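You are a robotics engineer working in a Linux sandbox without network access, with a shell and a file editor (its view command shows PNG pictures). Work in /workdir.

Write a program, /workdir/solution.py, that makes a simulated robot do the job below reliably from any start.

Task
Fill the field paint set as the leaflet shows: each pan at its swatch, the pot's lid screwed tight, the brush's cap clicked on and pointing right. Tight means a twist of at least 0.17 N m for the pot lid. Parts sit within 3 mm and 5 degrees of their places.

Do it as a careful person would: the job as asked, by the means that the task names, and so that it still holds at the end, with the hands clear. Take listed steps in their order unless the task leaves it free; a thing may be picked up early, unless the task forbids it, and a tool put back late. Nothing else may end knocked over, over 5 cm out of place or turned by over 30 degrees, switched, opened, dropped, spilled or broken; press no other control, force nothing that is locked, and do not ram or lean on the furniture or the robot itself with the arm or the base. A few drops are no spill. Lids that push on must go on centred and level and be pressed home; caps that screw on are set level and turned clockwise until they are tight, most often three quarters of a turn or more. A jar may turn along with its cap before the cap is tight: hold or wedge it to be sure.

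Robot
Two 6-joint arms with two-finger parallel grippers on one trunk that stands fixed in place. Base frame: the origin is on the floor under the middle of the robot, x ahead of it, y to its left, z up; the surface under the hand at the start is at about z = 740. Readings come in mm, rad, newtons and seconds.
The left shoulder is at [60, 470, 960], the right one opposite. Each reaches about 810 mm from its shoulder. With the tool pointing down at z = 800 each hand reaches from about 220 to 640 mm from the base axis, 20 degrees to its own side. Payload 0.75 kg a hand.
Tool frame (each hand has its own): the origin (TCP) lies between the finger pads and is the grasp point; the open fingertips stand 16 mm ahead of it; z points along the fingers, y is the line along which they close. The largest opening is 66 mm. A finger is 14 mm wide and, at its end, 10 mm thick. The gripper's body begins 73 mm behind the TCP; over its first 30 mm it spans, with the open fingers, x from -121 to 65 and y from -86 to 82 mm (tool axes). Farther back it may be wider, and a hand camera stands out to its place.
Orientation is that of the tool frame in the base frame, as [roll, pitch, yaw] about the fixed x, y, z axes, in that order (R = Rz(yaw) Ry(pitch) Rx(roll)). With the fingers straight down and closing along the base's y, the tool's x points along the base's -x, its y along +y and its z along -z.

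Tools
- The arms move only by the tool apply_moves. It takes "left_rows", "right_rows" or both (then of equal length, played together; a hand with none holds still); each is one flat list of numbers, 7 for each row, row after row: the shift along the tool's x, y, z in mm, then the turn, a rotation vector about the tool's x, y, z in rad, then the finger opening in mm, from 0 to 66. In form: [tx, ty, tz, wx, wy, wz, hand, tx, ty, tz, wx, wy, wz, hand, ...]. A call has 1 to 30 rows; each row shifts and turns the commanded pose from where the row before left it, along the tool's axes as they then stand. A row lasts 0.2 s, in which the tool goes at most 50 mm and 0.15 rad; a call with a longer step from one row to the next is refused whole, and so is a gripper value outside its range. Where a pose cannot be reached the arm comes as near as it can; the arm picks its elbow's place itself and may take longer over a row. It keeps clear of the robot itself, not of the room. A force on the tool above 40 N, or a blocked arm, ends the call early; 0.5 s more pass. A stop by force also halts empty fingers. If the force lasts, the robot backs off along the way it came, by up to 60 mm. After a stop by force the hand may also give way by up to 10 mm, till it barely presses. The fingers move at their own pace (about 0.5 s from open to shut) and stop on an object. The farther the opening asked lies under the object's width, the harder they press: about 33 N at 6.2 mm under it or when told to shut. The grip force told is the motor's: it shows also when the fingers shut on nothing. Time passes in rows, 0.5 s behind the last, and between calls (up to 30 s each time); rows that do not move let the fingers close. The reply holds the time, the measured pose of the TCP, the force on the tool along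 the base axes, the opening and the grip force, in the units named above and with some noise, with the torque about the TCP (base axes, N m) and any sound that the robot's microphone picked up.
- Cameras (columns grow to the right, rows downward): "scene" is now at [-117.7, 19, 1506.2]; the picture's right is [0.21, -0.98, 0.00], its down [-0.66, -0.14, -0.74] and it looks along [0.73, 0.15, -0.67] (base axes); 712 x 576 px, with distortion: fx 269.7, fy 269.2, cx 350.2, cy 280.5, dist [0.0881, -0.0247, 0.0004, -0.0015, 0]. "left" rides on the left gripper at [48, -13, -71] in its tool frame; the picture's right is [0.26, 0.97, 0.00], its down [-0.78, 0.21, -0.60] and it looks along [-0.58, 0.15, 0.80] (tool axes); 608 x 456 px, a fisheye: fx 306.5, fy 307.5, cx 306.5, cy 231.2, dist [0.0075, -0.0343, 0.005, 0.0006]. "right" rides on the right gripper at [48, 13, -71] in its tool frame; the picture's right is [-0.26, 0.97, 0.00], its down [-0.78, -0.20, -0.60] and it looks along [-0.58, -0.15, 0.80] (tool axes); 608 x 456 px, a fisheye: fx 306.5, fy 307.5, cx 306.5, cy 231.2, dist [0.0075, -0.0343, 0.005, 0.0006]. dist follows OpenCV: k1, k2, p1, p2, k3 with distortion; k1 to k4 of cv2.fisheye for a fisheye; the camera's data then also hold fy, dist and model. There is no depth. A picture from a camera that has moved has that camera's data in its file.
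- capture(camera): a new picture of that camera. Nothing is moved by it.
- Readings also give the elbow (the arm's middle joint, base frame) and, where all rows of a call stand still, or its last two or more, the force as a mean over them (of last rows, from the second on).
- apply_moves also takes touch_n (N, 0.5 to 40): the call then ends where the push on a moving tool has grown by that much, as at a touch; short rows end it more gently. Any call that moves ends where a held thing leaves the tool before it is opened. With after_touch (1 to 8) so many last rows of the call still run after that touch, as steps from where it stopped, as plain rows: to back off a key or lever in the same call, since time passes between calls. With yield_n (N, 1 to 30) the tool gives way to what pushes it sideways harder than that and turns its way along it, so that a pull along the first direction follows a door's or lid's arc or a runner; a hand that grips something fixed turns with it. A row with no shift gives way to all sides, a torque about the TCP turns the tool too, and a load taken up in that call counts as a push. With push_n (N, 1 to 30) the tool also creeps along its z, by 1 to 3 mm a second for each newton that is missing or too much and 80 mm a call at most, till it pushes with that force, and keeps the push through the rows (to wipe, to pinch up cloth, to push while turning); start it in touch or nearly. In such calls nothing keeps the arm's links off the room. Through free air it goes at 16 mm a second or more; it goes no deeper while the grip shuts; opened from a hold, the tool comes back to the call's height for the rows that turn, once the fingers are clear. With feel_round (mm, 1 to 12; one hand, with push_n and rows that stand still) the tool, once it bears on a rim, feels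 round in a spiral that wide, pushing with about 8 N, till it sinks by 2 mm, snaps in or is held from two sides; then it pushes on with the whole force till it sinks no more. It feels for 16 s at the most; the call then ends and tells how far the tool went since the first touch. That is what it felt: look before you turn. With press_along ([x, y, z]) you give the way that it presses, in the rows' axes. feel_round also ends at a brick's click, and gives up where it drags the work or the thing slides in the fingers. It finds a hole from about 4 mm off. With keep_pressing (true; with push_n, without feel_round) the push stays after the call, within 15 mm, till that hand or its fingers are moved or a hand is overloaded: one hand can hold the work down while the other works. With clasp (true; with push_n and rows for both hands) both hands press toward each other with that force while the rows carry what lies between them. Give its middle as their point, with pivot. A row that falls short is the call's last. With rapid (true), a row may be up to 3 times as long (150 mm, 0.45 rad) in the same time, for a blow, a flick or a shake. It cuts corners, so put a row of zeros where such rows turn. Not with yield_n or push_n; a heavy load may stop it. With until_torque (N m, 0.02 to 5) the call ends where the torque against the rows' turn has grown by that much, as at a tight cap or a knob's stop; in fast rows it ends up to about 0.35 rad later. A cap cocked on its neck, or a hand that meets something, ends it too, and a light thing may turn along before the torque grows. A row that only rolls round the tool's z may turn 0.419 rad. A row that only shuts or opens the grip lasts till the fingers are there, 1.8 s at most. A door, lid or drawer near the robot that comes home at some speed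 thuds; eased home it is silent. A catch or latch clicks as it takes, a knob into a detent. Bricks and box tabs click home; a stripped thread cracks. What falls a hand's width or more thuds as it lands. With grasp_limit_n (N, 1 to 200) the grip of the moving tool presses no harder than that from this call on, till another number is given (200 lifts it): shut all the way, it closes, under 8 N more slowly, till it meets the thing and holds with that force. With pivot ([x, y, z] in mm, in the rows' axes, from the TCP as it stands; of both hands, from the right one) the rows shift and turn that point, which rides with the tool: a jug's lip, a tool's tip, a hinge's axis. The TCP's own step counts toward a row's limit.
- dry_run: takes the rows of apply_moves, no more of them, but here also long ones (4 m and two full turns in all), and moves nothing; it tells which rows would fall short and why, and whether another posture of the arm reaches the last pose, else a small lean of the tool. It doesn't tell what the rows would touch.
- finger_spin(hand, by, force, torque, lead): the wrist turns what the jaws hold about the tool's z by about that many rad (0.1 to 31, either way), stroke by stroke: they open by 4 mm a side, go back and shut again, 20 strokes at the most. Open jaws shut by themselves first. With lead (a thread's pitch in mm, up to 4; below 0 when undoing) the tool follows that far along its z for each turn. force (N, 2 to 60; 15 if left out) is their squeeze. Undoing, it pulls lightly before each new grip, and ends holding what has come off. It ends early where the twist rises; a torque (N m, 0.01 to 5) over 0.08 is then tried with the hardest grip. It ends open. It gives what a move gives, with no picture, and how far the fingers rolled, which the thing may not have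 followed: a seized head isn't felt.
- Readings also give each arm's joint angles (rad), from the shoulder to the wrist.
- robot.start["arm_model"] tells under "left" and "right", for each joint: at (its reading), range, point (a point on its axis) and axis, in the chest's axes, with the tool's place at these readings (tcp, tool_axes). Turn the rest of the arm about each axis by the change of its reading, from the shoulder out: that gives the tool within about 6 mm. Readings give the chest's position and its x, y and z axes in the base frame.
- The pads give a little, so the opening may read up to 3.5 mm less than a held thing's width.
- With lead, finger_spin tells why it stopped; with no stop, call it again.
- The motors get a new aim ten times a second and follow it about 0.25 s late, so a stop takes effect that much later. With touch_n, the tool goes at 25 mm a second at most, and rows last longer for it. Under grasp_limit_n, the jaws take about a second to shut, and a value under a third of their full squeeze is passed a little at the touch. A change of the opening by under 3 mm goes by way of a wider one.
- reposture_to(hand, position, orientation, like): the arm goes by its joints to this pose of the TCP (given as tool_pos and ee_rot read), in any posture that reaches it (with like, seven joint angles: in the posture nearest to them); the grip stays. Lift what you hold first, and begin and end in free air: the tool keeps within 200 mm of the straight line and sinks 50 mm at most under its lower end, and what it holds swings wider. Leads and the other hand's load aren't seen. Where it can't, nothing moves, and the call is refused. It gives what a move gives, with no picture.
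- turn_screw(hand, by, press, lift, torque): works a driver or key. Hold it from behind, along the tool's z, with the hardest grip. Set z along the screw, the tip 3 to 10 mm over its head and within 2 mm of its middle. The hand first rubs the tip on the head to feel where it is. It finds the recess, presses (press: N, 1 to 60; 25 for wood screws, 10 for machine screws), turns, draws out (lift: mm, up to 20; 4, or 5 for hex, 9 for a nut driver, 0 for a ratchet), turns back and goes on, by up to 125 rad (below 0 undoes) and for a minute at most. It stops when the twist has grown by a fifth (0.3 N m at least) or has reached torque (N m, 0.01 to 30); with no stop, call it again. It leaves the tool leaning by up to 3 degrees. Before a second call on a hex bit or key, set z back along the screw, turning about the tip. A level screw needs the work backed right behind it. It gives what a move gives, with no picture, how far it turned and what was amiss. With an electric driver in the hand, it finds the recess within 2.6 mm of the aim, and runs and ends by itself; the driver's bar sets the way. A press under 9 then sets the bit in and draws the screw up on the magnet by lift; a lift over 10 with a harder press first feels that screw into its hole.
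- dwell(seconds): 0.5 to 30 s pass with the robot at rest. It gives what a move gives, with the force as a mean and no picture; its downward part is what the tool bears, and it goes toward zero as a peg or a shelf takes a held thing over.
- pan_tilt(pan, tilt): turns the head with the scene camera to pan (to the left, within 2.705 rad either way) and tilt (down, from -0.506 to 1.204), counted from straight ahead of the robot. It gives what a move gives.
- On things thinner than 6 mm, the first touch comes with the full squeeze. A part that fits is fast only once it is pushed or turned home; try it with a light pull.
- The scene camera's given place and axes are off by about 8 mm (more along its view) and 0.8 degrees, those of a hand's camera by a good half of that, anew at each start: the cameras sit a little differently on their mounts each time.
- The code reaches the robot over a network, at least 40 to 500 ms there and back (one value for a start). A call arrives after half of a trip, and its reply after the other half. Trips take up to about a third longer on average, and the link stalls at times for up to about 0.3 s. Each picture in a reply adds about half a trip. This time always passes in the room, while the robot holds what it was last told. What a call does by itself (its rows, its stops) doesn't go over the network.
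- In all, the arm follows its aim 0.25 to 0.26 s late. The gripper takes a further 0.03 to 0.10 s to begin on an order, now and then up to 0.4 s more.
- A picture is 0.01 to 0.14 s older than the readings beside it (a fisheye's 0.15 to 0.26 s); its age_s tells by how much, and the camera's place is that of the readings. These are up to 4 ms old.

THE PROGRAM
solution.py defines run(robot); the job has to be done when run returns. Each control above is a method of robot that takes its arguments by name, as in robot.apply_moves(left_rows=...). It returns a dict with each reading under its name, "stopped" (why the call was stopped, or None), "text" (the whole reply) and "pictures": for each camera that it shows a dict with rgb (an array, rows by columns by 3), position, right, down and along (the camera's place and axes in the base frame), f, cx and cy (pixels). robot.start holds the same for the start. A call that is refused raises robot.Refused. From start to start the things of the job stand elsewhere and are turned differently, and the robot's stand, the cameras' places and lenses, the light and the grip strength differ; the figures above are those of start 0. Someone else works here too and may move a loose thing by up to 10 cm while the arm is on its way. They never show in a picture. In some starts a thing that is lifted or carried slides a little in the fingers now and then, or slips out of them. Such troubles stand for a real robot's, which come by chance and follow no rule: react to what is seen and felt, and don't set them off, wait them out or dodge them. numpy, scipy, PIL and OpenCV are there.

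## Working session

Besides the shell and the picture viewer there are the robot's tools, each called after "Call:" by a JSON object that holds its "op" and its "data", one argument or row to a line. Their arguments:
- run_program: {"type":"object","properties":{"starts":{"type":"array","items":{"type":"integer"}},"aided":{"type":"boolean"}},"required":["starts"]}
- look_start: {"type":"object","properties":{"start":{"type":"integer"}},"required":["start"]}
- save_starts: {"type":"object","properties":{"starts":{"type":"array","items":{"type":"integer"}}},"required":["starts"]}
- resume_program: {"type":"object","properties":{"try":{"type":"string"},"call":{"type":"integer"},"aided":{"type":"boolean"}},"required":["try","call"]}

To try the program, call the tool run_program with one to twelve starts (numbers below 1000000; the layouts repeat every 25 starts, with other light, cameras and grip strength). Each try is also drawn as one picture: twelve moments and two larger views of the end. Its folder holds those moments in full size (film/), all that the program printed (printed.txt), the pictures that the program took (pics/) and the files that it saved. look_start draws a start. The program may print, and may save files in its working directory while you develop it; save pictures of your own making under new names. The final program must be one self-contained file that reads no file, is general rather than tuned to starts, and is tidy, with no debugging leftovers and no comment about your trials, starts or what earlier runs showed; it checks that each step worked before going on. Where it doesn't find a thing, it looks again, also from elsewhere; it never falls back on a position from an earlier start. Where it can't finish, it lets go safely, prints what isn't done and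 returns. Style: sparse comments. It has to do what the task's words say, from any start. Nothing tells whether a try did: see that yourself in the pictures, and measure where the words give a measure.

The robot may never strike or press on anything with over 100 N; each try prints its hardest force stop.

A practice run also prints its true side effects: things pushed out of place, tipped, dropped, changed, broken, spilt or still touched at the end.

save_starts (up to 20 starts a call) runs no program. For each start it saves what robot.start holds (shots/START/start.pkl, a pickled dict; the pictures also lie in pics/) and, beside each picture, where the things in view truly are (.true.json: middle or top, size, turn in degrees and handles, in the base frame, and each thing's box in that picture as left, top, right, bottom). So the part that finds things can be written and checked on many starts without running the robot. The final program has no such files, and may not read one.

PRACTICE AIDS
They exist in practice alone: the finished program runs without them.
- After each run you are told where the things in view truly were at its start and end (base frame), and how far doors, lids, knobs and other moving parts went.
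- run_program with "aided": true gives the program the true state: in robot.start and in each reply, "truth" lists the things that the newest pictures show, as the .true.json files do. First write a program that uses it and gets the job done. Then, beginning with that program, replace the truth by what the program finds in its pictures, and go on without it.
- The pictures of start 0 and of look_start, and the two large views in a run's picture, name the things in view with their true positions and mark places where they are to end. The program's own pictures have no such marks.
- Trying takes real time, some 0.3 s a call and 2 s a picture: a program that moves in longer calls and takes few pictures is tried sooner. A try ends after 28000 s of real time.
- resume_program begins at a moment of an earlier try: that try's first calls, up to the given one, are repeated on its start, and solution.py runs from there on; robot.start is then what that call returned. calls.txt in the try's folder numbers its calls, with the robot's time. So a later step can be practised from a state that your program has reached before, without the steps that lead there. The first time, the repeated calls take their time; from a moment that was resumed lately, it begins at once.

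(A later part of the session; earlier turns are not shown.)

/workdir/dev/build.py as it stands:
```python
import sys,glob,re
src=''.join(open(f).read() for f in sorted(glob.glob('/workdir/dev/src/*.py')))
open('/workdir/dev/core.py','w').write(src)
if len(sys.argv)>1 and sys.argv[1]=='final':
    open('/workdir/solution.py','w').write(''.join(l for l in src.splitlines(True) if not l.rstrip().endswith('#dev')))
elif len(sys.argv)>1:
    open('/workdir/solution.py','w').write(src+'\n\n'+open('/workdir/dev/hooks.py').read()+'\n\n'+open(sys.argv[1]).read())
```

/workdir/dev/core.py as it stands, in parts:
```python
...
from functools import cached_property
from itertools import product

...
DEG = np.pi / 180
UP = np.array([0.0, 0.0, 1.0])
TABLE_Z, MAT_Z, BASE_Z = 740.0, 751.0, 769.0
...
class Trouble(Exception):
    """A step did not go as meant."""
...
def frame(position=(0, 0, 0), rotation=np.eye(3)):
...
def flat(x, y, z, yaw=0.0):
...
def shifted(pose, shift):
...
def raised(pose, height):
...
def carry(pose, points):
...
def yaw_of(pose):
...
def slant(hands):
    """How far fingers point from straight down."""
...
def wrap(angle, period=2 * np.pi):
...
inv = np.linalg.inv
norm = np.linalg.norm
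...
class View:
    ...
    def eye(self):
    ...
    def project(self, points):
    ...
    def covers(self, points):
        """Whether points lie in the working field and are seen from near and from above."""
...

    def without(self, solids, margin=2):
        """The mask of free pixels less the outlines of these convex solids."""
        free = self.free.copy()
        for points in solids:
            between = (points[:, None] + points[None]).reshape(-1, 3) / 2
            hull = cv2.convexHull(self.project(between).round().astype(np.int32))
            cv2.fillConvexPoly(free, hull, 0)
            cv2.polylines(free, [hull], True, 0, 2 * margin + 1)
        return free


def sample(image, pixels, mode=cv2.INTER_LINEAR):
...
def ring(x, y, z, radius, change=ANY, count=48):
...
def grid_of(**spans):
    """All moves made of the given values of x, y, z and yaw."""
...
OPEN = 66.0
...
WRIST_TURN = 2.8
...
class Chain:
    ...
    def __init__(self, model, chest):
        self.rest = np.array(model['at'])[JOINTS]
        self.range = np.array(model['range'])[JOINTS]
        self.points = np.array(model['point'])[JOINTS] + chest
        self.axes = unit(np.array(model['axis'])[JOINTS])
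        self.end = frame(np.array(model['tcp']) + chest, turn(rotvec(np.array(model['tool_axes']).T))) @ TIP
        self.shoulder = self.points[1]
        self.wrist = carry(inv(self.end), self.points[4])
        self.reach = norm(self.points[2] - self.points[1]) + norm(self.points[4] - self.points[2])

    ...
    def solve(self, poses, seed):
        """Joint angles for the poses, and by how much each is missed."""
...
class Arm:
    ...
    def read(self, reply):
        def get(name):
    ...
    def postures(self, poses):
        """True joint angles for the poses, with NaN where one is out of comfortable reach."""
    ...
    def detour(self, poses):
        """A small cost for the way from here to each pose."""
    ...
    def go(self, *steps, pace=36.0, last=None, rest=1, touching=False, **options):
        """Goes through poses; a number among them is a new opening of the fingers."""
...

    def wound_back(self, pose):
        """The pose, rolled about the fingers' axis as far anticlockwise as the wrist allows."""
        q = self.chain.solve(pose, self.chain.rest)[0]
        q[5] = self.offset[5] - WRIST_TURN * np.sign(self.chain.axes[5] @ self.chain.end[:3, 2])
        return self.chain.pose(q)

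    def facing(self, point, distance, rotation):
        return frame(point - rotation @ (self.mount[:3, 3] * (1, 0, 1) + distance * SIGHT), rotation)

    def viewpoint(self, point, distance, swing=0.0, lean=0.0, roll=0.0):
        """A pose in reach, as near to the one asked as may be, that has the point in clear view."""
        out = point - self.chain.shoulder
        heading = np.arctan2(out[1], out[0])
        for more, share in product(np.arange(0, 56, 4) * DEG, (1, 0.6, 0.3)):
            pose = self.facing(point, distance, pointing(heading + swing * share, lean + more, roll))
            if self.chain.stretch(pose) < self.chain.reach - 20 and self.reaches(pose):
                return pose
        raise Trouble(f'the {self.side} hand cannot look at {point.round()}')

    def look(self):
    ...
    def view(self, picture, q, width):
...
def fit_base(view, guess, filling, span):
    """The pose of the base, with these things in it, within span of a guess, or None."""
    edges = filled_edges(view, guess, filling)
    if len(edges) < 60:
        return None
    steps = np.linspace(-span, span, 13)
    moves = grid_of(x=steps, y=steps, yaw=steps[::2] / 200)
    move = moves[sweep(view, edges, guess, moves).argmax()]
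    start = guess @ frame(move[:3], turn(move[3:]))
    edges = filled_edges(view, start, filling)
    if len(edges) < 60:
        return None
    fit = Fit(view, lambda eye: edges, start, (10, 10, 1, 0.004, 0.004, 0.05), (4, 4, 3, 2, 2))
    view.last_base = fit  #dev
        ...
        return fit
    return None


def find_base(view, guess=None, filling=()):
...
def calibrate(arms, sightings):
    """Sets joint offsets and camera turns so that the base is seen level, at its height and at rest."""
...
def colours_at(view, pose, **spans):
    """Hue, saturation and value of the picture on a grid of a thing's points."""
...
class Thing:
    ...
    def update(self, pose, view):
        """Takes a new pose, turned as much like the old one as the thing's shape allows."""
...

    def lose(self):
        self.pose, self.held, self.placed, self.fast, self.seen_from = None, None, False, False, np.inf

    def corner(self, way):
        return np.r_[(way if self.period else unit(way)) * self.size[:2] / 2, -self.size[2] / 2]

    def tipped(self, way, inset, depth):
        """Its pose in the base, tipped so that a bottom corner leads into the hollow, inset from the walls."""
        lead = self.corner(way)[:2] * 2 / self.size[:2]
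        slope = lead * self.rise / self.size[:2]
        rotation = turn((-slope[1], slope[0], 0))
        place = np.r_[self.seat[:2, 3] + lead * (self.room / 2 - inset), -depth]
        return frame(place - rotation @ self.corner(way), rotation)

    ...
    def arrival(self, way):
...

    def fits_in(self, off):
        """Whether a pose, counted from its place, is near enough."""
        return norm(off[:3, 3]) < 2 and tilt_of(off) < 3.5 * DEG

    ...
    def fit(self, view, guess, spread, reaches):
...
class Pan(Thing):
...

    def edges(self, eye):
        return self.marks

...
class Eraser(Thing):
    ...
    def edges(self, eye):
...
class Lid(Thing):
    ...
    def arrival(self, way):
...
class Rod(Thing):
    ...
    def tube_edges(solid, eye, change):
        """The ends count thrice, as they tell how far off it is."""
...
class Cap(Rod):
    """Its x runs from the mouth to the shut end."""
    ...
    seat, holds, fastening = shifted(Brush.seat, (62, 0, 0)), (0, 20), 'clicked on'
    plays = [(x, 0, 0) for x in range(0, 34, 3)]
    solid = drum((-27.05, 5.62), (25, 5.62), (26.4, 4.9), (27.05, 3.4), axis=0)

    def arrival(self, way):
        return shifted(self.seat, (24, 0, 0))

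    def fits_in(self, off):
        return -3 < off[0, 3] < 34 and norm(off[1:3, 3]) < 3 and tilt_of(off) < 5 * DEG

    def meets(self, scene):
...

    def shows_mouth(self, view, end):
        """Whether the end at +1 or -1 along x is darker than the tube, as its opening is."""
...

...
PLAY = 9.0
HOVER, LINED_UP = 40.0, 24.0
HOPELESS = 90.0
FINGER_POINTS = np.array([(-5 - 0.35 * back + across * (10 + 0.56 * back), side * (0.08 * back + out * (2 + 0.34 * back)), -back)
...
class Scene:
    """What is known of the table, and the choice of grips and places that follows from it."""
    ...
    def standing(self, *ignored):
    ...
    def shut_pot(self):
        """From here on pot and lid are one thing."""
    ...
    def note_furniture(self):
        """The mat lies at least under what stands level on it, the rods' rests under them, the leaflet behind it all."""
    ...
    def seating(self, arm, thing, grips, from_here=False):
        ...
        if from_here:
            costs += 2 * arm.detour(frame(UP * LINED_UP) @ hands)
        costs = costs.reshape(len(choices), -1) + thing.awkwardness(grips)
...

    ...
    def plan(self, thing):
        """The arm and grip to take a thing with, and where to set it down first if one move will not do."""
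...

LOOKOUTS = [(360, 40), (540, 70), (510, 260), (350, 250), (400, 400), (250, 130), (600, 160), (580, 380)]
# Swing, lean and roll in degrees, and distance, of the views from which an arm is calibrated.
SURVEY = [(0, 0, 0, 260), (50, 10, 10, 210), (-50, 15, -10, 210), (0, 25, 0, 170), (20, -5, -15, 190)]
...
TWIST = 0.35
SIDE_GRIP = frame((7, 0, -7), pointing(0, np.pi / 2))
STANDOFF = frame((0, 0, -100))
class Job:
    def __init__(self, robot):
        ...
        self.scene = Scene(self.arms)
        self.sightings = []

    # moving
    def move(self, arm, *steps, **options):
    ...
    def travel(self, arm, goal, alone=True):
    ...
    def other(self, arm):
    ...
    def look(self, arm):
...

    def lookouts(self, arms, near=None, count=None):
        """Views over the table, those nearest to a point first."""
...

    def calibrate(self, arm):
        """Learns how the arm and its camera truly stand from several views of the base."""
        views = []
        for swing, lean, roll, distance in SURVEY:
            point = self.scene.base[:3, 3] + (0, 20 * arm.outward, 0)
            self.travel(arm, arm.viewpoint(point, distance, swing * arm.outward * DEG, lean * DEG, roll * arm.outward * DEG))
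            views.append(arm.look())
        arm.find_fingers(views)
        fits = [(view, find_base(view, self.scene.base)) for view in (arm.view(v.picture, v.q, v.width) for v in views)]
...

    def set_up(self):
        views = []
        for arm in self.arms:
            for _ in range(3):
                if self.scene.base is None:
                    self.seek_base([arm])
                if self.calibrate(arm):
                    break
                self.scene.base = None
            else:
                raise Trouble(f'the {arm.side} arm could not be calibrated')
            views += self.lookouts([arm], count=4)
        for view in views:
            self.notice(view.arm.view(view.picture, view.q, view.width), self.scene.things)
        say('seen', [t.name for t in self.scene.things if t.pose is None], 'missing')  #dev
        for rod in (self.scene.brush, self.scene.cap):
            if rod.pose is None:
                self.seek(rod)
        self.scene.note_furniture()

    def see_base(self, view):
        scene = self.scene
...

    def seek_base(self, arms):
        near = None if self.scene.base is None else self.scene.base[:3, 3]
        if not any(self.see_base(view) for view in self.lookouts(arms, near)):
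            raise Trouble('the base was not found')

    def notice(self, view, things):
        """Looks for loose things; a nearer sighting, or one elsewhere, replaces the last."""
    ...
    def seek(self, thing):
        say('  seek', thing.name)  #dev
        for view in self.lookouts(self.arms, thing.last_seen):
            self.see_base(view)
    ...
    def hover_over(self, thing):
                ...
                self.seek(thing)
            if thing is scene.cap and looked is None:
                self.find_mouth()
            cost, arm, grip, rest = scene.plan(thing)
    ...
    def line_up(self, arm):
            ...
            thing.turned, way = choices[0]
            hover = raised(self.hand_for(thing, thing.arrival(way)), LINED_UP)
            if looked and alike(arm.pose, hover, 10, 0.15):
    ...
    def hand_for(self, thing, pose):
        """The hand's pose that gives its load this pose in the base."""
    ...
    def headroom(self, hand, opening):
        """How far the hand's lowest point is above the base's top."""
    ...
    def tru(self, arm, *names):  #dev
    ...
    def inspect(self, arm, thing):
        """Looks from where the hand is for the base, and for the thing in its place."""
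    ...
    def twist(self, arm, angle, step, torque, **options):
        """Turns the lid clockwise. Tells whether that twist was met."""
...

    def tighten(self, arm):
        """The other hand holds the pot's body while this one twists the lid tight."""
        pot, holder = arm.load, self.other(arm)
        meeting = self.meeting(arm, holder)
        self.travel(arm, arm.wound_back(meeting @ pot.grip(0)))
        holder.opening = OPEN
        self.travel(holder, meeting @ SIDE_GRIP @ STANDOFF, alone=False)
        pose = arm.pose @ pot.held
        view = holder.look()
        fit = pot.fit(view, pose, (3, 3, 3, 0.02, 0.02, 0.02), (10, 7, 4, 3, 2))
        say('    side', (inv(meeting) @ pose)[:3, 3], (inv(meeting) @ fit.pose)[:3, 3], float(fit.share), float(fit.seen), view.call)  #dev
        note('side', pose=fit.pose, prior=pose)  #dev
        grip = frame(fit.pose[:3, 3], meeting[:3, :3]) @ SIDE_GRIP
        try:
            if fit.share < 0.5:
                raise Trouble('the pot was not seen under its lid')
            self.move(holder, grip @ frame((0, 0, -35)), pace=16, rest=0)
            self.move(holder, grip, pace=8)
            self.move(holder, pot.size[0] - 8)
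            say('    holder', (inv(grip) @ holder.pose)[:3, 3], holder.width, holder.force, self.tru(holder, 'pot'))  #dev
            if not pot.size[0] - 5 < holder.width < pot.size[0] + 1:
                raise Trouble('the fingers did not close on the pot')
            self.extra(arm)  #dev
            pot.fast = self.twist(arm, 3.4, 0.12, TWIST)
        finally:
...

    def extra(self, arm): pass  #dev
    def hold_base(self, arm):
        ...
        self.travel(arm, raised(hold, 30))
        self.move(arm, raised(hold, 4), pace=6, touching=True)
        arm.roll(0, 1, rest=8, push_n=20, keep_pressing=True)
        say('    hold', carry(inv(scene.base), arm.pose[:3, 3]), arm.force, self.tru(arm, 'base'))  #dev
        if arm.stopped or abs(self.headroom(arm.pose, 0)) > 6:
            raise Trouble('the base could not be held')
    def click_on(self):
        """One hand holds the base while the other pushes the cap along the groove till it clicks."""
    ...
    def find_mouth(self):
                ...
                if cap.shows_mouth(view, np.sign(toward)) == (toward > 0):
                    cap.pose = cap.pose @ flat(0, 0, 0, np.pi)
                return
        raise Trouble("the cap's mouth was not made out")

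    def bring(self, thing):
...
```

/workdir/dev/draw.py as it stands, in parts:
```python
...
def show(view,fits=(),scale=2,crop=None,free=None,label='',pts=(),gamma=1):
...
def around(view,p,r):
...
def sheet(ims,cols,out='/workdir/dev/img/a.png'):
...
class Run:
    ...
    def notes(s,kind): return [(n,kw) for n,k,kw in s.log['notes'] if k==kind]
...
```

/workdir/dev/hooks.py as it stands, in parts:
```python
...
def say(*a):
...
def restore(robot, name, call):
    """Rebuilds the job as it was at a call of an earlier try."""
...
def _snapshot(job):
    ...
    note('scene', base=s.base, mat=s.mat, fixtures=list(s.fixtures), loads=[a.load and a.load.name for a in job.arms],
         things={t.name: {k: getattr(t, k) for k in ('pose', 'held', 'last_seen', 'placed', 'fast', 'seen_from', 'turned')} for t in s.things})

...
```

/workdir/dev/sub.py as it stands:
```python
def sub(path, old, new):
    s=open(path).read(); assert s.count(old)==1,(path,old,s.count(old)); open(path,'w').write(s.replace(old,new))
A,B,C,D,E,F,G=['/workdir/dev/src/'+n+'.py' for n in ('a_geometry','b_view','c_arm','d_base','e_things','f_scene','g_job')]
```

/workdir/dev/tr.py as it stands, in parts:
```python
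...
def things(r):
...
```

View /workdir/dev/img/a.png

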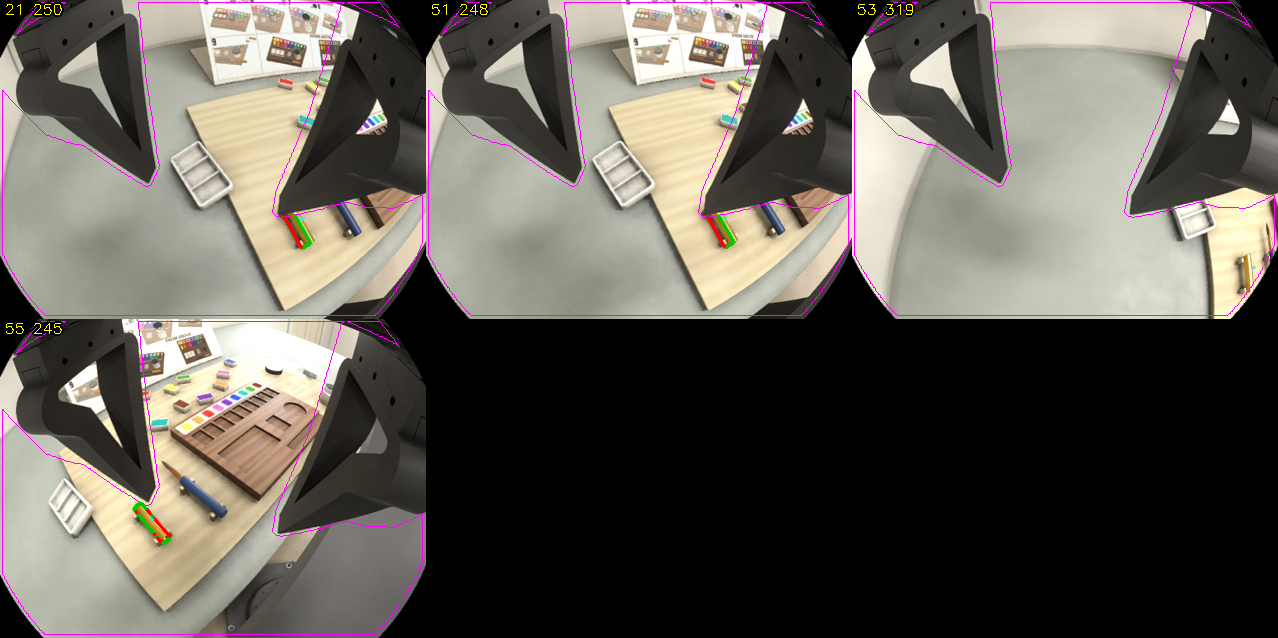

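```bash
cd /workdir/dev && export OMP_NUM_THREADS=1 OPENBLAS_NUM_THREADS=1 && cat > v12.py <<'EOF'
from tr import *
ims=[]
for nm,n in [a.split(':') for a in sys.argv[1:]]:
    R=Run(nm);n=int(n);v=R.view(n)
    st=[kw for m,kw in R.notes('scene') if m<=n][-1]
    S=Scene(list(R.arms.values()))
    if 'lid' not in st['things']: S.lid.pose=np.eye(4);S.shut_pot()
    for t in S.things: t.__dict__.update(st['things'][t.name])
    for t in S.things:
        if t.held is not None: v.free=v.without([carry(v.hand@t.held,t.solid)],4)
    B=st['base'];f=find_base(v,flat(*B[:2,3],BASE_Z,yaw_of(B)),[t for t in S.standing() if t.placed])
    lb=getattr(v,'last_base',None)
    ims.append(show(v,[f or lb],scale=.7,label=f'{nm} {n} {bool(f)} '+(f'{lb.share:.2f} {lb.support}' if lb else ''),gamma=.8))
sheet(ims,3)
EOF
timeout 300 python3 v12.py 021_start0:179 021_start0:187 021_start0:193 021_start4:230 021_start4:232 021_start4:212 021_start3:178 021_start3:181 021_start0:111; grep -A8 "^178\|^230" ../runs/021_start[34]/log.txt | cut -c1-150 | head -20
```

```text
../runs/021_start3/log.txt:178  700s     held [-0.08 -0.22 -0.06] [-0.03 -0.04  0.11] 0.73 0.58 178
../runs/021_start3/log.txt-181  713s     held [ 0.01  0.19 -0.09] [ 0.01 -0.09 -0.03] 0.77 0.58 181
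../runs/021_start3/log.txt-181  713s     base [382.29 -23.49 769.07] -92.75 0.04 1.00 111
../runs/021_start3/log.txt-184  727s     held [-0.13 -0.14 -0.03] [-0.05  0.06  0.17] 0.82 0.58 184
../runs/021_start3/log.txt-187  740s     held [-0.04  0.21 -0.02] [ 0.02  0.03 -0.08] 0.82 0.58 187
../runs/021_start3/log.txt-187  740s     base [382.13 -23.34 768.9 ] -92.75 0.04 0.82 122
../runs/021_start3/log.txt-190  754s     held [-0.12 -0.16  0.04] [-0.04  0.12  0.13] 0.77 0.58 190
../runs/021_start3/log.txt-193  768s     held [-0.07  0.18 -0.08] [ 0.04 -0.06 -0.15] 0.85 0.58 193
../runs/021_start3/log.txt-193  769s     base [382.13 -23.52 769.15] -92.79 0.01 0.82 129
--
../runs/021_start3/log.txt:230  913s     held [-0.   -0.14  0.04] [-0.08  0.03  0.22] 0.70 0.60 230
../runs/021_start3/log.txt-233  925s     held [-0.11  0.15 -0.1 ] [ 0.04 -0.08 -0.11] 0.71 0.59 233
../runs/021_start3/log.txt-233  925s     base [382.13 -23.49 769.24] -92.70 0.05 0.81 118
../runs/021_start3/log.txt-236  937s     held [-0.01 -0.15  0.03] [-0.04  0.02  0.13] 0.76 0.59 236
../runs/021_start3/log.txt-239  951s     held [-0.21  0.15 -0.12] [ 0.04 -0.07 -0.11] 0.80 0.59 239
../runs/021_start3/log.txt-239  951s     base [382.1  -23.31 768.98] -92.78 0.03 0.99 108
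../runs/021_start3/log.txt-242  963s     held [ 0.05 -0.17  0.06] [-0.06  0.03  0.16] 0.80 0.59 242
../runs/021_start3/log.txt-245  975s     held [-0.02  0.16 -0.12] [ 0.05 -0.12 -0.15] 0.70 0.58 245
../runs/021_start3/log.txt-245  975s     base [382.08 -23.39 769.14] -92.73 0.04 0.82 129
--
```

View /workdir/dev/img/a.png

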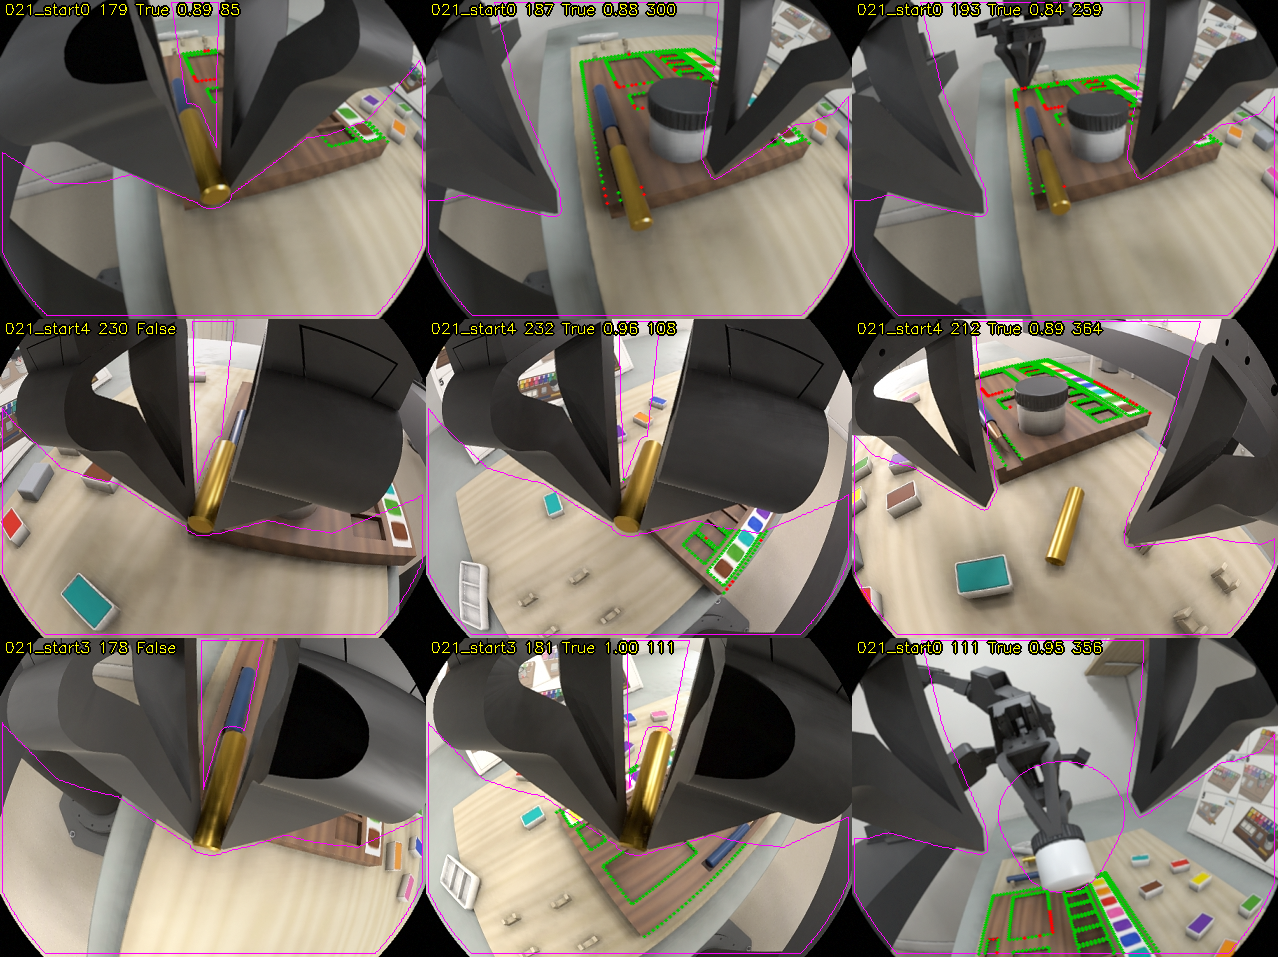

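```bash
cd /workdir/dev && export OMP_NUM_THREADS=1 OPENBLAS_NUM_THREADS=1 && cat > v13.py <<'EOF'
from tr import *
import re
ims=[]
for nm in ('021_start0','021_start3','021_start4','017_start8','017_start3'):
    R=Run(nm);L=open(R.dir+'/log.txt').read().split('\n');k=0
    for i,l in enumerate(L):
        if ' mouth ' in l and 'spot cap' in L[i-1] and k<5:
            n=int(l.split()[0]);m=re.search(r'\[(.*)\] (\S+)',L[i-1]);P=flat(*map(float,m[1].split()),float(m[2])*DEG)
            if n not in R.views: continue
            v=R.view(n);k+=1;e=np.sign(carry(inv(P),v.eye)[0])
            ims.append(show(v,[],scale=2.6,crop=around(v,carry(P,(20*e,0,0)),35),label=f'{nm[4:]} {n} {float(l.split()[-1]):.2f}'))
sheet(ims[:21],7)
EOF
timeout 300 python3 v13.py
```

```text
(no output)
```

View /workdir/dev/img/a.png

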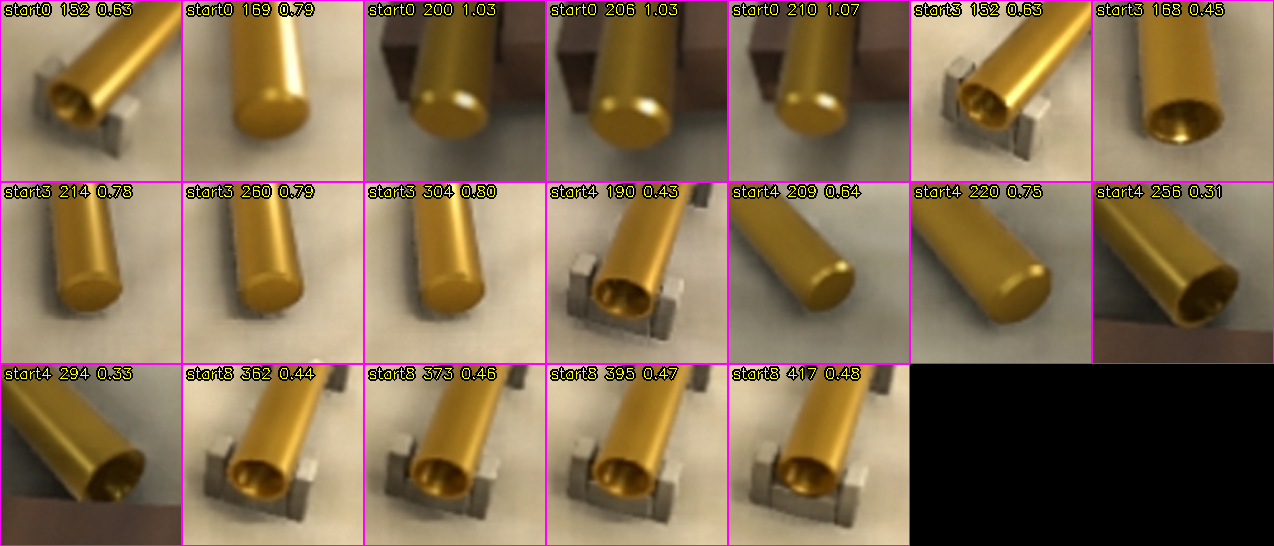

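```bash
cd /workdir/dev && export OMP_NUM_THREADS=1 OPENBLAS_NUM_THREADS=1 && cat > t18.py <<'EOF'
from tr import *
import re
for nm in ('021_start0','021_start3','021_start4','017_start8','017_start3'):
    R=Run(nm);L=open(R.dir+'/log.txt').read().split('\n');k=0
    for i,l in enumerate(L):
        if ' mouth ' in l and 'spot cap' in L[i-1] and k<5:
            n=int(l.split()[0]);m=re.search(r'\[(.*)\] (\S+)',L[i-1]);P=flat(*map(float,m[1].split()),float(m[2])*DEG)
            if n not in R.views: continue
            v=R.view(n);k+=1;e=np.sign(carry(inv(P),v.eye)[0])
            face=colours_at(v,P,x=[27*e],y=np.linspace(-3,3,9),z=np.linspace(-2.5,2.5,9))[2]
            tube=colours_at(v,P,x=range(-20,21,5),y=(-4,-2,0,2,4),z=[4])[2]
            q=np.percentile(face,[10,50,90]);print(nm,n,q/np.median(tube),'%.2f %.2f'%(q[0]/q[1],q[0]/q[2]))
EOF
timeout 300 python3 t18.py
cat > v14.py <<'EOF'
from tr import *
ims=[]
for a in sys.argv[1:]:
    nm,kind,name=a.split(':');R=Run(nm)
    for n,kw in [x for x in R.notes(kind) if x[1].get('name',name)==name][:4]:
        if n not in R.views: continue
        v=R.view(n);th={'cap':Cap,'brush':Brush,'pot':ShutPot,'lid':Lid}[name]()
        if kind!='sits': th.held=1
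        f=th.fit(v,kw['pose'],(1,1,1,.02,.02,.04),(4,2,2))
        ims.append(show(v,[f],scale=1.25,crop=around(v,kw['pose'][:3,3],125),label=f'{nm[4:]} {n} {f.share:.2f}',gamma=.8))
sheet(ims[:12],4)
EOF
timeout 200 python3 v14.py 021_start0:sits:cap 021_start0:sits:brush 021_start3:sits:brush 021_start4:sits:brush 021_start0:side:pot 021_start3:side:pot 021_start4:side:pot
```

```text
021_start0 152 [0.51 0.65 1.  ] 0.79 0.51
021_start0 169 [0.68 0.76 0.85] 0.89 0.80
021_start0 200 [1.02 1.04 1.05] 0.99 0.98
021_start0 206 [0.98 0.99 1.02] 0.99 0.96
021_start0 210 [1.03 1.07 1.09] 0.96 0.95
021_start3 152 [0.47 0.65 0.85] 0.73 0.56
021_start3 168 [0.35 0.45 0.73] 0.78 0.48
021_start3 214 [0.7  0.77 0.85] 0.91 0.82
021_start3 260 [0.71 0.79 0.86] 0.91 0.83
021_start3 304 [0.71 0.78 0.86] 0.91 0.83
021_start4 190 [0.33 0.45 0.66] 0.74 0.50
021_start4 209 [0.58 0.63 0.68] 0.91 0.85
021_start4 220 [0.66 0.73 0.79] 0.91 0.84
021_start4 256 [0.29 0.31 0.37] 0.93 0.78
021_start4 294 [0.3  0.34 0.45] 0.89 0.66
017_start8 362 [0.37 0.48 0.7 ] 0.77 0.53
017_start8 373 [0.38 0.48 0.78] 0.78 0.48
017_start8 395 [0.39 0.51 0.75] 0.76 0.52
017_start8 417 [0.37 0.51 0.79] 0.73 0.47
```

View /workdir/dev/img/a.png

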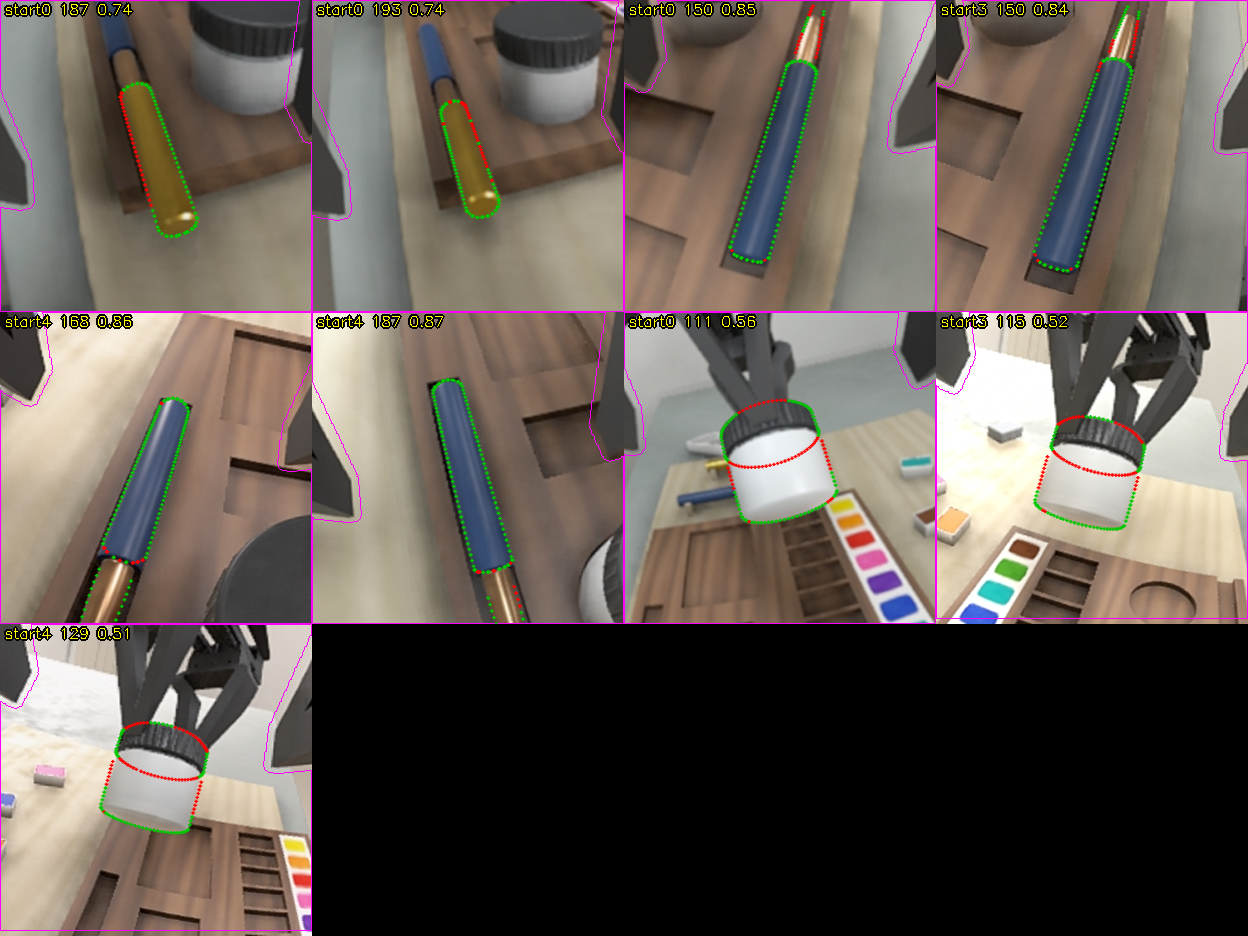

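```bash
cd /workdir/dev && export OMP_NUM_THREADS=1 OPENBLAS_NUM_THREADS=1 && python3 - <<'EOF'
from sub import *
# view coverage
sub(B,'''    def without(self, solids''','''    def shows(self, points):
        """Whether a thing at each of these points would be in clear view."""
        around = points[:, None] + ring(0, 0, 0, 32, count=8)[:, :3]
        return (self.covers(points) & (norm(points - self.eye, axis=1) < 280)
                & (sample(self.free, self.project(around), cv2.INTER_NEAREST) > 0).all(1))

    def without(self, solids''')
# arm
sub(C,'''    def wound_back(self, pose):
        """The pose, rolled about the fingers' axis as far anticlockwise as the wrist allows."""
        q = self.chain.solve(pose, self.chain.rest)[0]
        q[5] = self.offset[5] - WRIST_TURN * np.sign(self.chain.axes[5] @ self.chain.end[:3, 2])
        return self.chain.pose(q)
''','''    def wound_back(self, pose):
        """The pose, rolled about the fingers' axis as far anticlockwise as the wrist allows."""
        q = self.chain.solve(pose, self.chain.rest)[0]
        q[5] = self.offset[5] - WRIST_TURN * self.chain.clockwise
        return self.chain.pose(q)

    def room_to_roll(self, poses):
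        return WRIST_TURN - self.chain.clockwise * (self.postures(poses) - self.offset)[:, 5]
''')
sub(C,'''        self.shoulder = self.points[1]
''','''        self.shoulder, self.clockwise = self.points[1], np.sign(self.axes[5] @ self.end[:3, 2])
''')
# things
sub(E,'''    def fits_in(self, off):
        """Whether''','''    def waiting(self, way):
        """Its pose in the base while the hand's camera looks for the base."""
        return raised(self.arrival(way), 24)

    def fits_in(self, off):
        """Whether''')
sub(E,'''        return shifted(self.seat, (24, 0, 0))
''','''        return shifted(self.seat, (24, 0, 0))

    def waiting(self, way):
        return shifted(self.seat, (-40, 0, 45))
''')
s=open(E).read()
a,b=s.index('    def shows_mouth('),s.index('    def edges(self, eye):\n        return self.tube_edges(self.solid')
s=s[:a]+'''    def lose(self):
        super().lose()
        self.mouth_seen = False

    def shows_mouth(self, view, end):
        """Whether the end at +1 or -1 along x is dark and uneven, as the opening is."""
        face = colours_at(view, self.pose, x=[27 * end], y=np.linspace(-3, 3, 9), z=np.linspace(-2.5, 2.5, 9))[2]
        tube = colours_at(view, self.pose, x=range(-20, 21, 5), y=(-4, -2, 0, 2, 4), z=[4])[2]
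        dark, bright = np.percentile(face, (10, 90))
        say('mouth', float(dark ** 2 / bright / np.median(tube)))  #dev
        return dark ** 2 < 0.37 * bright * np.median(tube)

'''+s[b:]
open(E,'w').write(s)
sub(E,"""    plays = [(x, 0, 0) for x in range(0, 34, 3)]
""","""    plays, clarity, mouth_seen = [(x, 0, 0) for x in range(0, 34, 3)], 0.55, False
""")
sub(F,"HOVER, LINED_UP = 40.0, 24.0\n","HOVER = 40.0\n")
sub(F,"costs += 2 * arm.detour(frame(UP * LINED_UP) @ hands)","costs += 2 * arm.detour(np.vstack([self.base @ thing.waiting(way) @ spin @ grips for spin, way in choices]))")
sub(G,"raised(self.hand_for(thing, thing.arrival(way)), LINED_UP)","self.hand_for(thing, thing.waiting(way))")
sub(G,"LOOKOUTS = [(360, 40), (540, 70), (510, 260), (350, 250), (400, 400), (250, 130), (600, 160), (580, 380)]\n",
      "SPOTS = grid_of(x=range(240, 661, 30), y=range(-420, 481, 30), z=[MAT_Z + 10])[:, :3]\nMIDDLE = np.array([400.0, 0, MAT_Z])\n")
s=open(G).read()
a,b=s.index("    def lookouts(self"),s.index("    def calibrate(self")
s=s[:a]+'''    def lookouts(self, arms, near, earlier=()):
        """Views of the table, outward from a point, till all of it has been shown."""
        self.searches += 1
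        swing, spots, last = (0, 40 * DEG, -40 * DEG)[self.searches % 3], SPOTS, None
        for view in earlier:
            spots = spots[~view.shows(spots)]
        while len(spots):
            gain = (norm(spots[:, None] - spots, axis=2) < 100).sum(1)
            worth = np.array([np.log(gain) - norm(spots - near, axis=1) / 150 + 0.7 * (arm is last)
                              - np.maximum(0, -spots[:, 1] * arm.outward / 40) for arm in arms])
            which, best = np.unravel_index(worth.argmax(), worth.shape)
            if gain.max() < 5:
                return
            last, spot = arms[which], spots[best]
            spots = spots[norm(spots - spot, axis=1) > 45]
            pose = last.viewpoint(spot, 230, swing)
            if pose is not None:
                self.travel(last, pose)
                view = self.look(last)
                spots = spots[~view.shows(spots)] if len(spots) else spots
                yield view

'''+s[b:]
a,b=s.index("    def set_up(self"),s.index("    def see_base(self")
s=s[:a]+'''    def set_up(self):
        scene, views = self.scene, []
        for arm in self.arms:
            for _ in range(3):
                if scene.base is None:
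                    self.seek_base([arm])
                if self.calibrate(arm, views):
                    break
                scene.base = None
            else:
                raise Trouble(f'the {arm.side} arm could not be calibrated')
        views = [view.arm.view(view.picture, view.q, view.width) for view in views]
        for view in chain(views, self.lookouts(self.arms, MIDDLE, views)):
            self.notice(view, [thing for thing in scene.things if thing.seen_from > 220])
            say('missing', [t.name for t in scene.things if t.pose is None])  #dev
            if all(thing.pose is not None for thing in scene.things):
                break
        scene.note_furniture()

'''+s[b:]
a,b=s.index("    def tighten(self"),s.index("    def extra(self")
s=s[:a]+'''    def tighten(self, arm):
        """The other hand holds the pot's body while this one twists the lid tight."""
        pot, holder = arm.load, self.other(arm)
        meeting = self.meeting(arm, holder)
        starts = np.array([meeting @ flat(0, 0, 0, heading * DEG) @ pot.grip(0) for heading in (120, 90, 60, 30)])
        self.travel(arm, starts[np.nanargmax(arm.room_to_roll(starts))])
        self.look(arm)
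        grip = frame((arm.pose @ pot.held)[:3, 3], meeting[:3, :3]) @ SIDE_GRIP
        holder.opening = OPEN
        self.travel(holder, grip @ STANDOFF, alone=False)
        try:
            self.move(holder, grip @ frame((0, 0, -35)), pace=16, rest=0)
            self.move(holder, grip, pace=8)
            self.move(holder, pot.size[0] - 8)
            say('    holder', (inv(grip) @ holder.pose)[:3, 3], holder.width, holder.force, self.tru(holder, 'pot'))  #dev
            if not pot.size[0] - 5.5 < holder.width < pot.size[0] + 1:
                raise Trouble('the fingers did not close on the pot')
            self.extra(arm)  #dev
            pot.fast = self.twist(arm, 2.2, 0.08, TWIST)
        finally:
            holder.go(OPEN)
            holder.go(grip @ STANDOFF, pace=16)

'''+s[b:]
open(G,'w').write(s)
sub(A,"from itertools import product","from itertools import chain, product")
sub(G,"        self.sightings = []\n","        self.sightings, self.searches = [], -1\n")
sub(G,'''    def calibrate(self, arm):
        """Learns how the arm and its camera truly stand from several views of the base."""
        views = []
        for swing, lean, roll, distance in SURVEY:
            point = self.scene.base[:3, 3] + (0, 20 * arm.outward, 0)
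            self.travel(arm, arm.viewpoint(point, distance, swing * arm.outward * DEG, lean * DEG, roll * arm.outward * DEG))
            views.append(arm.look())
''','''    def calibrate(self, arm, album):
        """Learns how the arm and its camera truly stand from several views of the base, which go into the album."""
        views = []
        for swing, lean, roll, distance in SURVEY:
            point = self.scene.base[:3, 3] + (0, 20 * arm.outward, 0)
            pose = arm.viewpoint(point, distance, swing * arm.outward * DEG, lean * DEG, roll * arm.outward * DEG)
            if pose is not None:
                self.travel(arm, pose)
                views.append(arm.look())
        if len(views) < 3:
            return False
        album += views
''')
sub(C,'''that has the point in clear view."""''','''that has the point in clear view; or None."""''')
sub(C,"        raise Trouble(f'the {self.side} hand cannot look at {point.round()}')\n","        return None\n")
sub(G,"        near = None if self.scene.base is None else self.scene.base[:3, 3]\n","        near = MIDDLE if self.scene.base is None else self.scene.base[:3, 3]\n")
sub(G,"self.lookouts(self.arms, thing.last_seen)","self.lookouts(self.arms, MIDDLE if thing.last_seen is None else thing.last_seen)")
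sub(G,"            if thing is scene.cap and looked is None:\n","            if thing is scene.cap and not thing.mouth_seen:\n")
sub(G,"""                    cap.pose = cap.pose @ flat(0, 0, 0, np.pi)
                return
""","""                    cap.pose = cap.pose @ flat(0, 0, 0, np.pi)
                cap.mouth_seen = True
                return
""")
sub(G,'''        self.move(arm, raised(hold, 4), pace=6, touching=True)
        arm.roll(0, 1, rest=8, push_n=20, keep_pressing=True)
''','''        self.move(arm, raised(hold, 4), pace=8, rest=0)
        self.move(arm, raised(hold, -9), pace=3, touching=True)
''')
sub(G,"        if arm.stopped or abs(self.headroom(arm.pose, 0)) > 6:","        if abs(self.headroom(arm.pose, 0)) > 4:")
EOF
sed -i "s/'fast', 'seen_from', 'turned')}/'fast', 'seen_from', 'turned', 'mouth_seen') if hasattr(t, k)}/" hooks.py
cat > x11.py <<'EOF'
@logged
def run(robot):
    job=restore(robot,'021_start0',187);s=job.scene
    say(job.inspect(job.arms[1],s.cap))
    job.click_on()
EOF
python3 build.py x11.py; cat > p5.py <<'EOF'
from p1 import *
for s in range(int(sys.argv[1]),25,2):
    S=scene(s);out=''
    for th in S.things[:14]: th.pose=S.base@th.seat;th.placed=True
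    th=S.cap
    if abs(wrap(yaw_of(th.pose)))>1.5: th.pose=th.pose@flat(0,0,0,np.pi)
    for k in range(3):
        c,a,g,rest=S.plan(th);out+=f" {a.side[0].upper()} lean {slant(g)/DEG:.0f} hold {g[0,3]:.0f} {'fwd' if g[0,0]>0 else 'rev'} cost {c:.0f} |"
        if rest is None: break
        th.pose=rest
    print(s,out,flush=True)
EOF
(timeout 500 python3 p5.py 0 & timeout 500 python3 p5.py 1; wait) | sort -n
```

```text
0  L lean 0 hold 0 rev cost 12 | L lean 0 hold 20 rev cost 4 |
1  L lean 0 hold 0 rev cost 17 | L lean 24 hold 20 rev cost 10 |
2  L lean 0 hold 0 rev cost 19 | R lean 24 hold 20 fwd cost 10 |
3  L lean 0 hold 0 rev cost 17 | L lean 24 hold 20 rev cost 10 |
4  L lean 0 hold 0 rev cost 12 | L lean 8 hold 20 fwd cost 5 |
5  L lean 0 hold 0 rev cost 13 | L lean 8 hold 20 rev cost 5 |
6  L lean 0 hold 0 rev cost 16 | L lean 24 hold 20 rev cost 9 |
7  L lean 0 hold 0 rev cost 17 | L lean 24 hold 20 rev cost 9 |
8  L lean 0 hold 0 rev cost 17 | R lean 24 hold 20 fwd cost 8 |
9  L lean 0 hold 0 rev cost 15 | R lean 16 hold 20 fwd cost 6 |
10  L lean 0 hold 0 rev cost 20 | L lean 24 hold 20 rev cost 13 |
11  L lean 0 hold 0 rev cost 17 | L lean 24 hold 20 rev cost 10 |
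12  L lean 0 hold 0 rev cost 17 | R lean 24 hold 20 fwd cost 8 |
13  L lean 0 hold 0 rev cost 16 | R lean 16 hold 20 fwd cost 7 |
14  L lean 0 hold 0 rev cost 16 | L lean 16 hold 20 rev cost 9 |
15  L lean 0 hold 0 rev cost 19 | L lean 24 hold 20 rev cost 11 |
16  L lean 0 hold 0 rev cost 17 | L lean 24 hold 20 rev cost 9 |
17  L lean 0 hold 0 rev cost 17 | L lean 24 hold 20 rev cost 10 |
18  L lean 0 hold 0 rev cost 17 | L lean 24 hold 20 rev cost 9 |
19  L lean 0 hold 0 rev cost 17 | R lean 24 hold 20 fwd cost 8 |
20  L lean 0 hold 0 rev cost 14 | L lean 8 hold 20 rev cost 6 |
21  L lean 0 hold 0 rev cost 17 | R lean 24 hold 20 fwd cost 8 |
22  L lean 0 hold 0 rev cost 18 | L lean 24 hold 20 rev cost 11 |
23  L lean 0 hold 0 rev cost 20 | L lean 24 hold 20 rev cost 13 |
24  L lean 0 hold 0 rev cost 13 | L lean 8 hold 20 rev cost 6 |
```

Call:
{"op": "resume_program", "data": {
  "try": "021_start0",
  "call": 187,
  "aided": true
}}

```text
start 0: the program ran to its end; ended at 496 s after 7 calls; force stops 0; side effects: fp base is still touched; picture: runs/022_start0/film.png
truly, at the start (base frame, mm): paint set base middle [390.0, 81.0, 760.0], turned -94.0 degrees; yellow full pan middle [587.0, 93.0, 757.0], turned -85.0 degrees; orange full pan middle [525.0, -21.0, 757.0], turned 112.0 degrees; red full pan middle [590.0, 145.0, 757.0], turned -108.0 degrees; pink full pan middle [502.0, -98.0, 757.0], turned -4.0 degrees; purple full pan middle [531.0, 30.0, 757.0], turned -77.0 degrees; blue full pan middle [574.0, -99.0, 757.0], turned 111.0 degrees; teal full pan middle [551.0, 202.0, 757.0], turned -117.0 degrees; green full pan middle [597.0, 5.0, 757.0], turned -91.0 degrees; brown full pan middle [524.0, 123.0, 757.0], turned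 -90.0 degrees; mixing plate middle [375.0, 401.0, 753.0], turned 130.0 degrees; grey eraser middle [576.0, -49.0, 758.0], turned -95.0 degrees; water pot middle [373.0, -153.0, 771.0], turned 171.0 degrees; pocket brush middle [390.0, 241.0, 765.0], turned -94.0 degrees; pot lid middle [457.0, -166.0, 757.0], turned 62.0 degrees; brush cap middle [389.0, 306.0, 765.0], turned -94.0 degrees
truly, at the end (base frame, mm): paint set base middle [392.0, 79.0, 760.0], turned -94.0 degrees; yellow full pan middle [587.0, 93.0, 757.0], turned -85.0 degrees; orange full pan middle [526.0, -21.0, 757.0], turned 113.0 degrees; red full pan middle [591.0, 145.0, 757.0], turned -108.0 degrees; pink full pan middle [502.0, -98.0, 757.0], turned -4.0 degrees; purple full pan middle [531.0, 29.0, 757.0], turned -77.0 degrees; blue full pan middle [574.0, -99.0, 757.0], turned 111.0 degrees; teal full pan middle [552.0, 201.0, 757.0], turned -117.0 degrees; green full pan middle [598.0, 5.0, 757.0], turned -91.0 degrees; brown full pan middle [524.0, 123.0, 757.0], turned -90.0 degrees; mixing plate middle [375.0, 401.0, 753.0], turned 130.0 degrees; grey eraser middle [576.0, -49.0, 758.0], turned -95.0 degrees; water pot middle [358.0, 5.0, 784.0], turned -1.0 degrees; pocket brush middle [316.0, 35.0, 770.0], turned 176.0 degrees; pot lid middle [358.0, 5.0, 800.0], turned 80.0 degrees; brush cap middle [340.0, -70.0, 757.0], turned 91.0 degrees
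Traceback (most recent call last):
  File "solution.py", line 2000, in run
    f(Spy(robot))
    ~^^^^^^^^^^^^
  File "solution.py", line 2060, in run
    job.click_on()
    ~~~~~~~~~~~~^^
  File "solution.py", line 1845, in click_on
    raise Trouble('the cap was not seen in the groove')
<run_path>.Trouble: the cap was not seen in the groove
```

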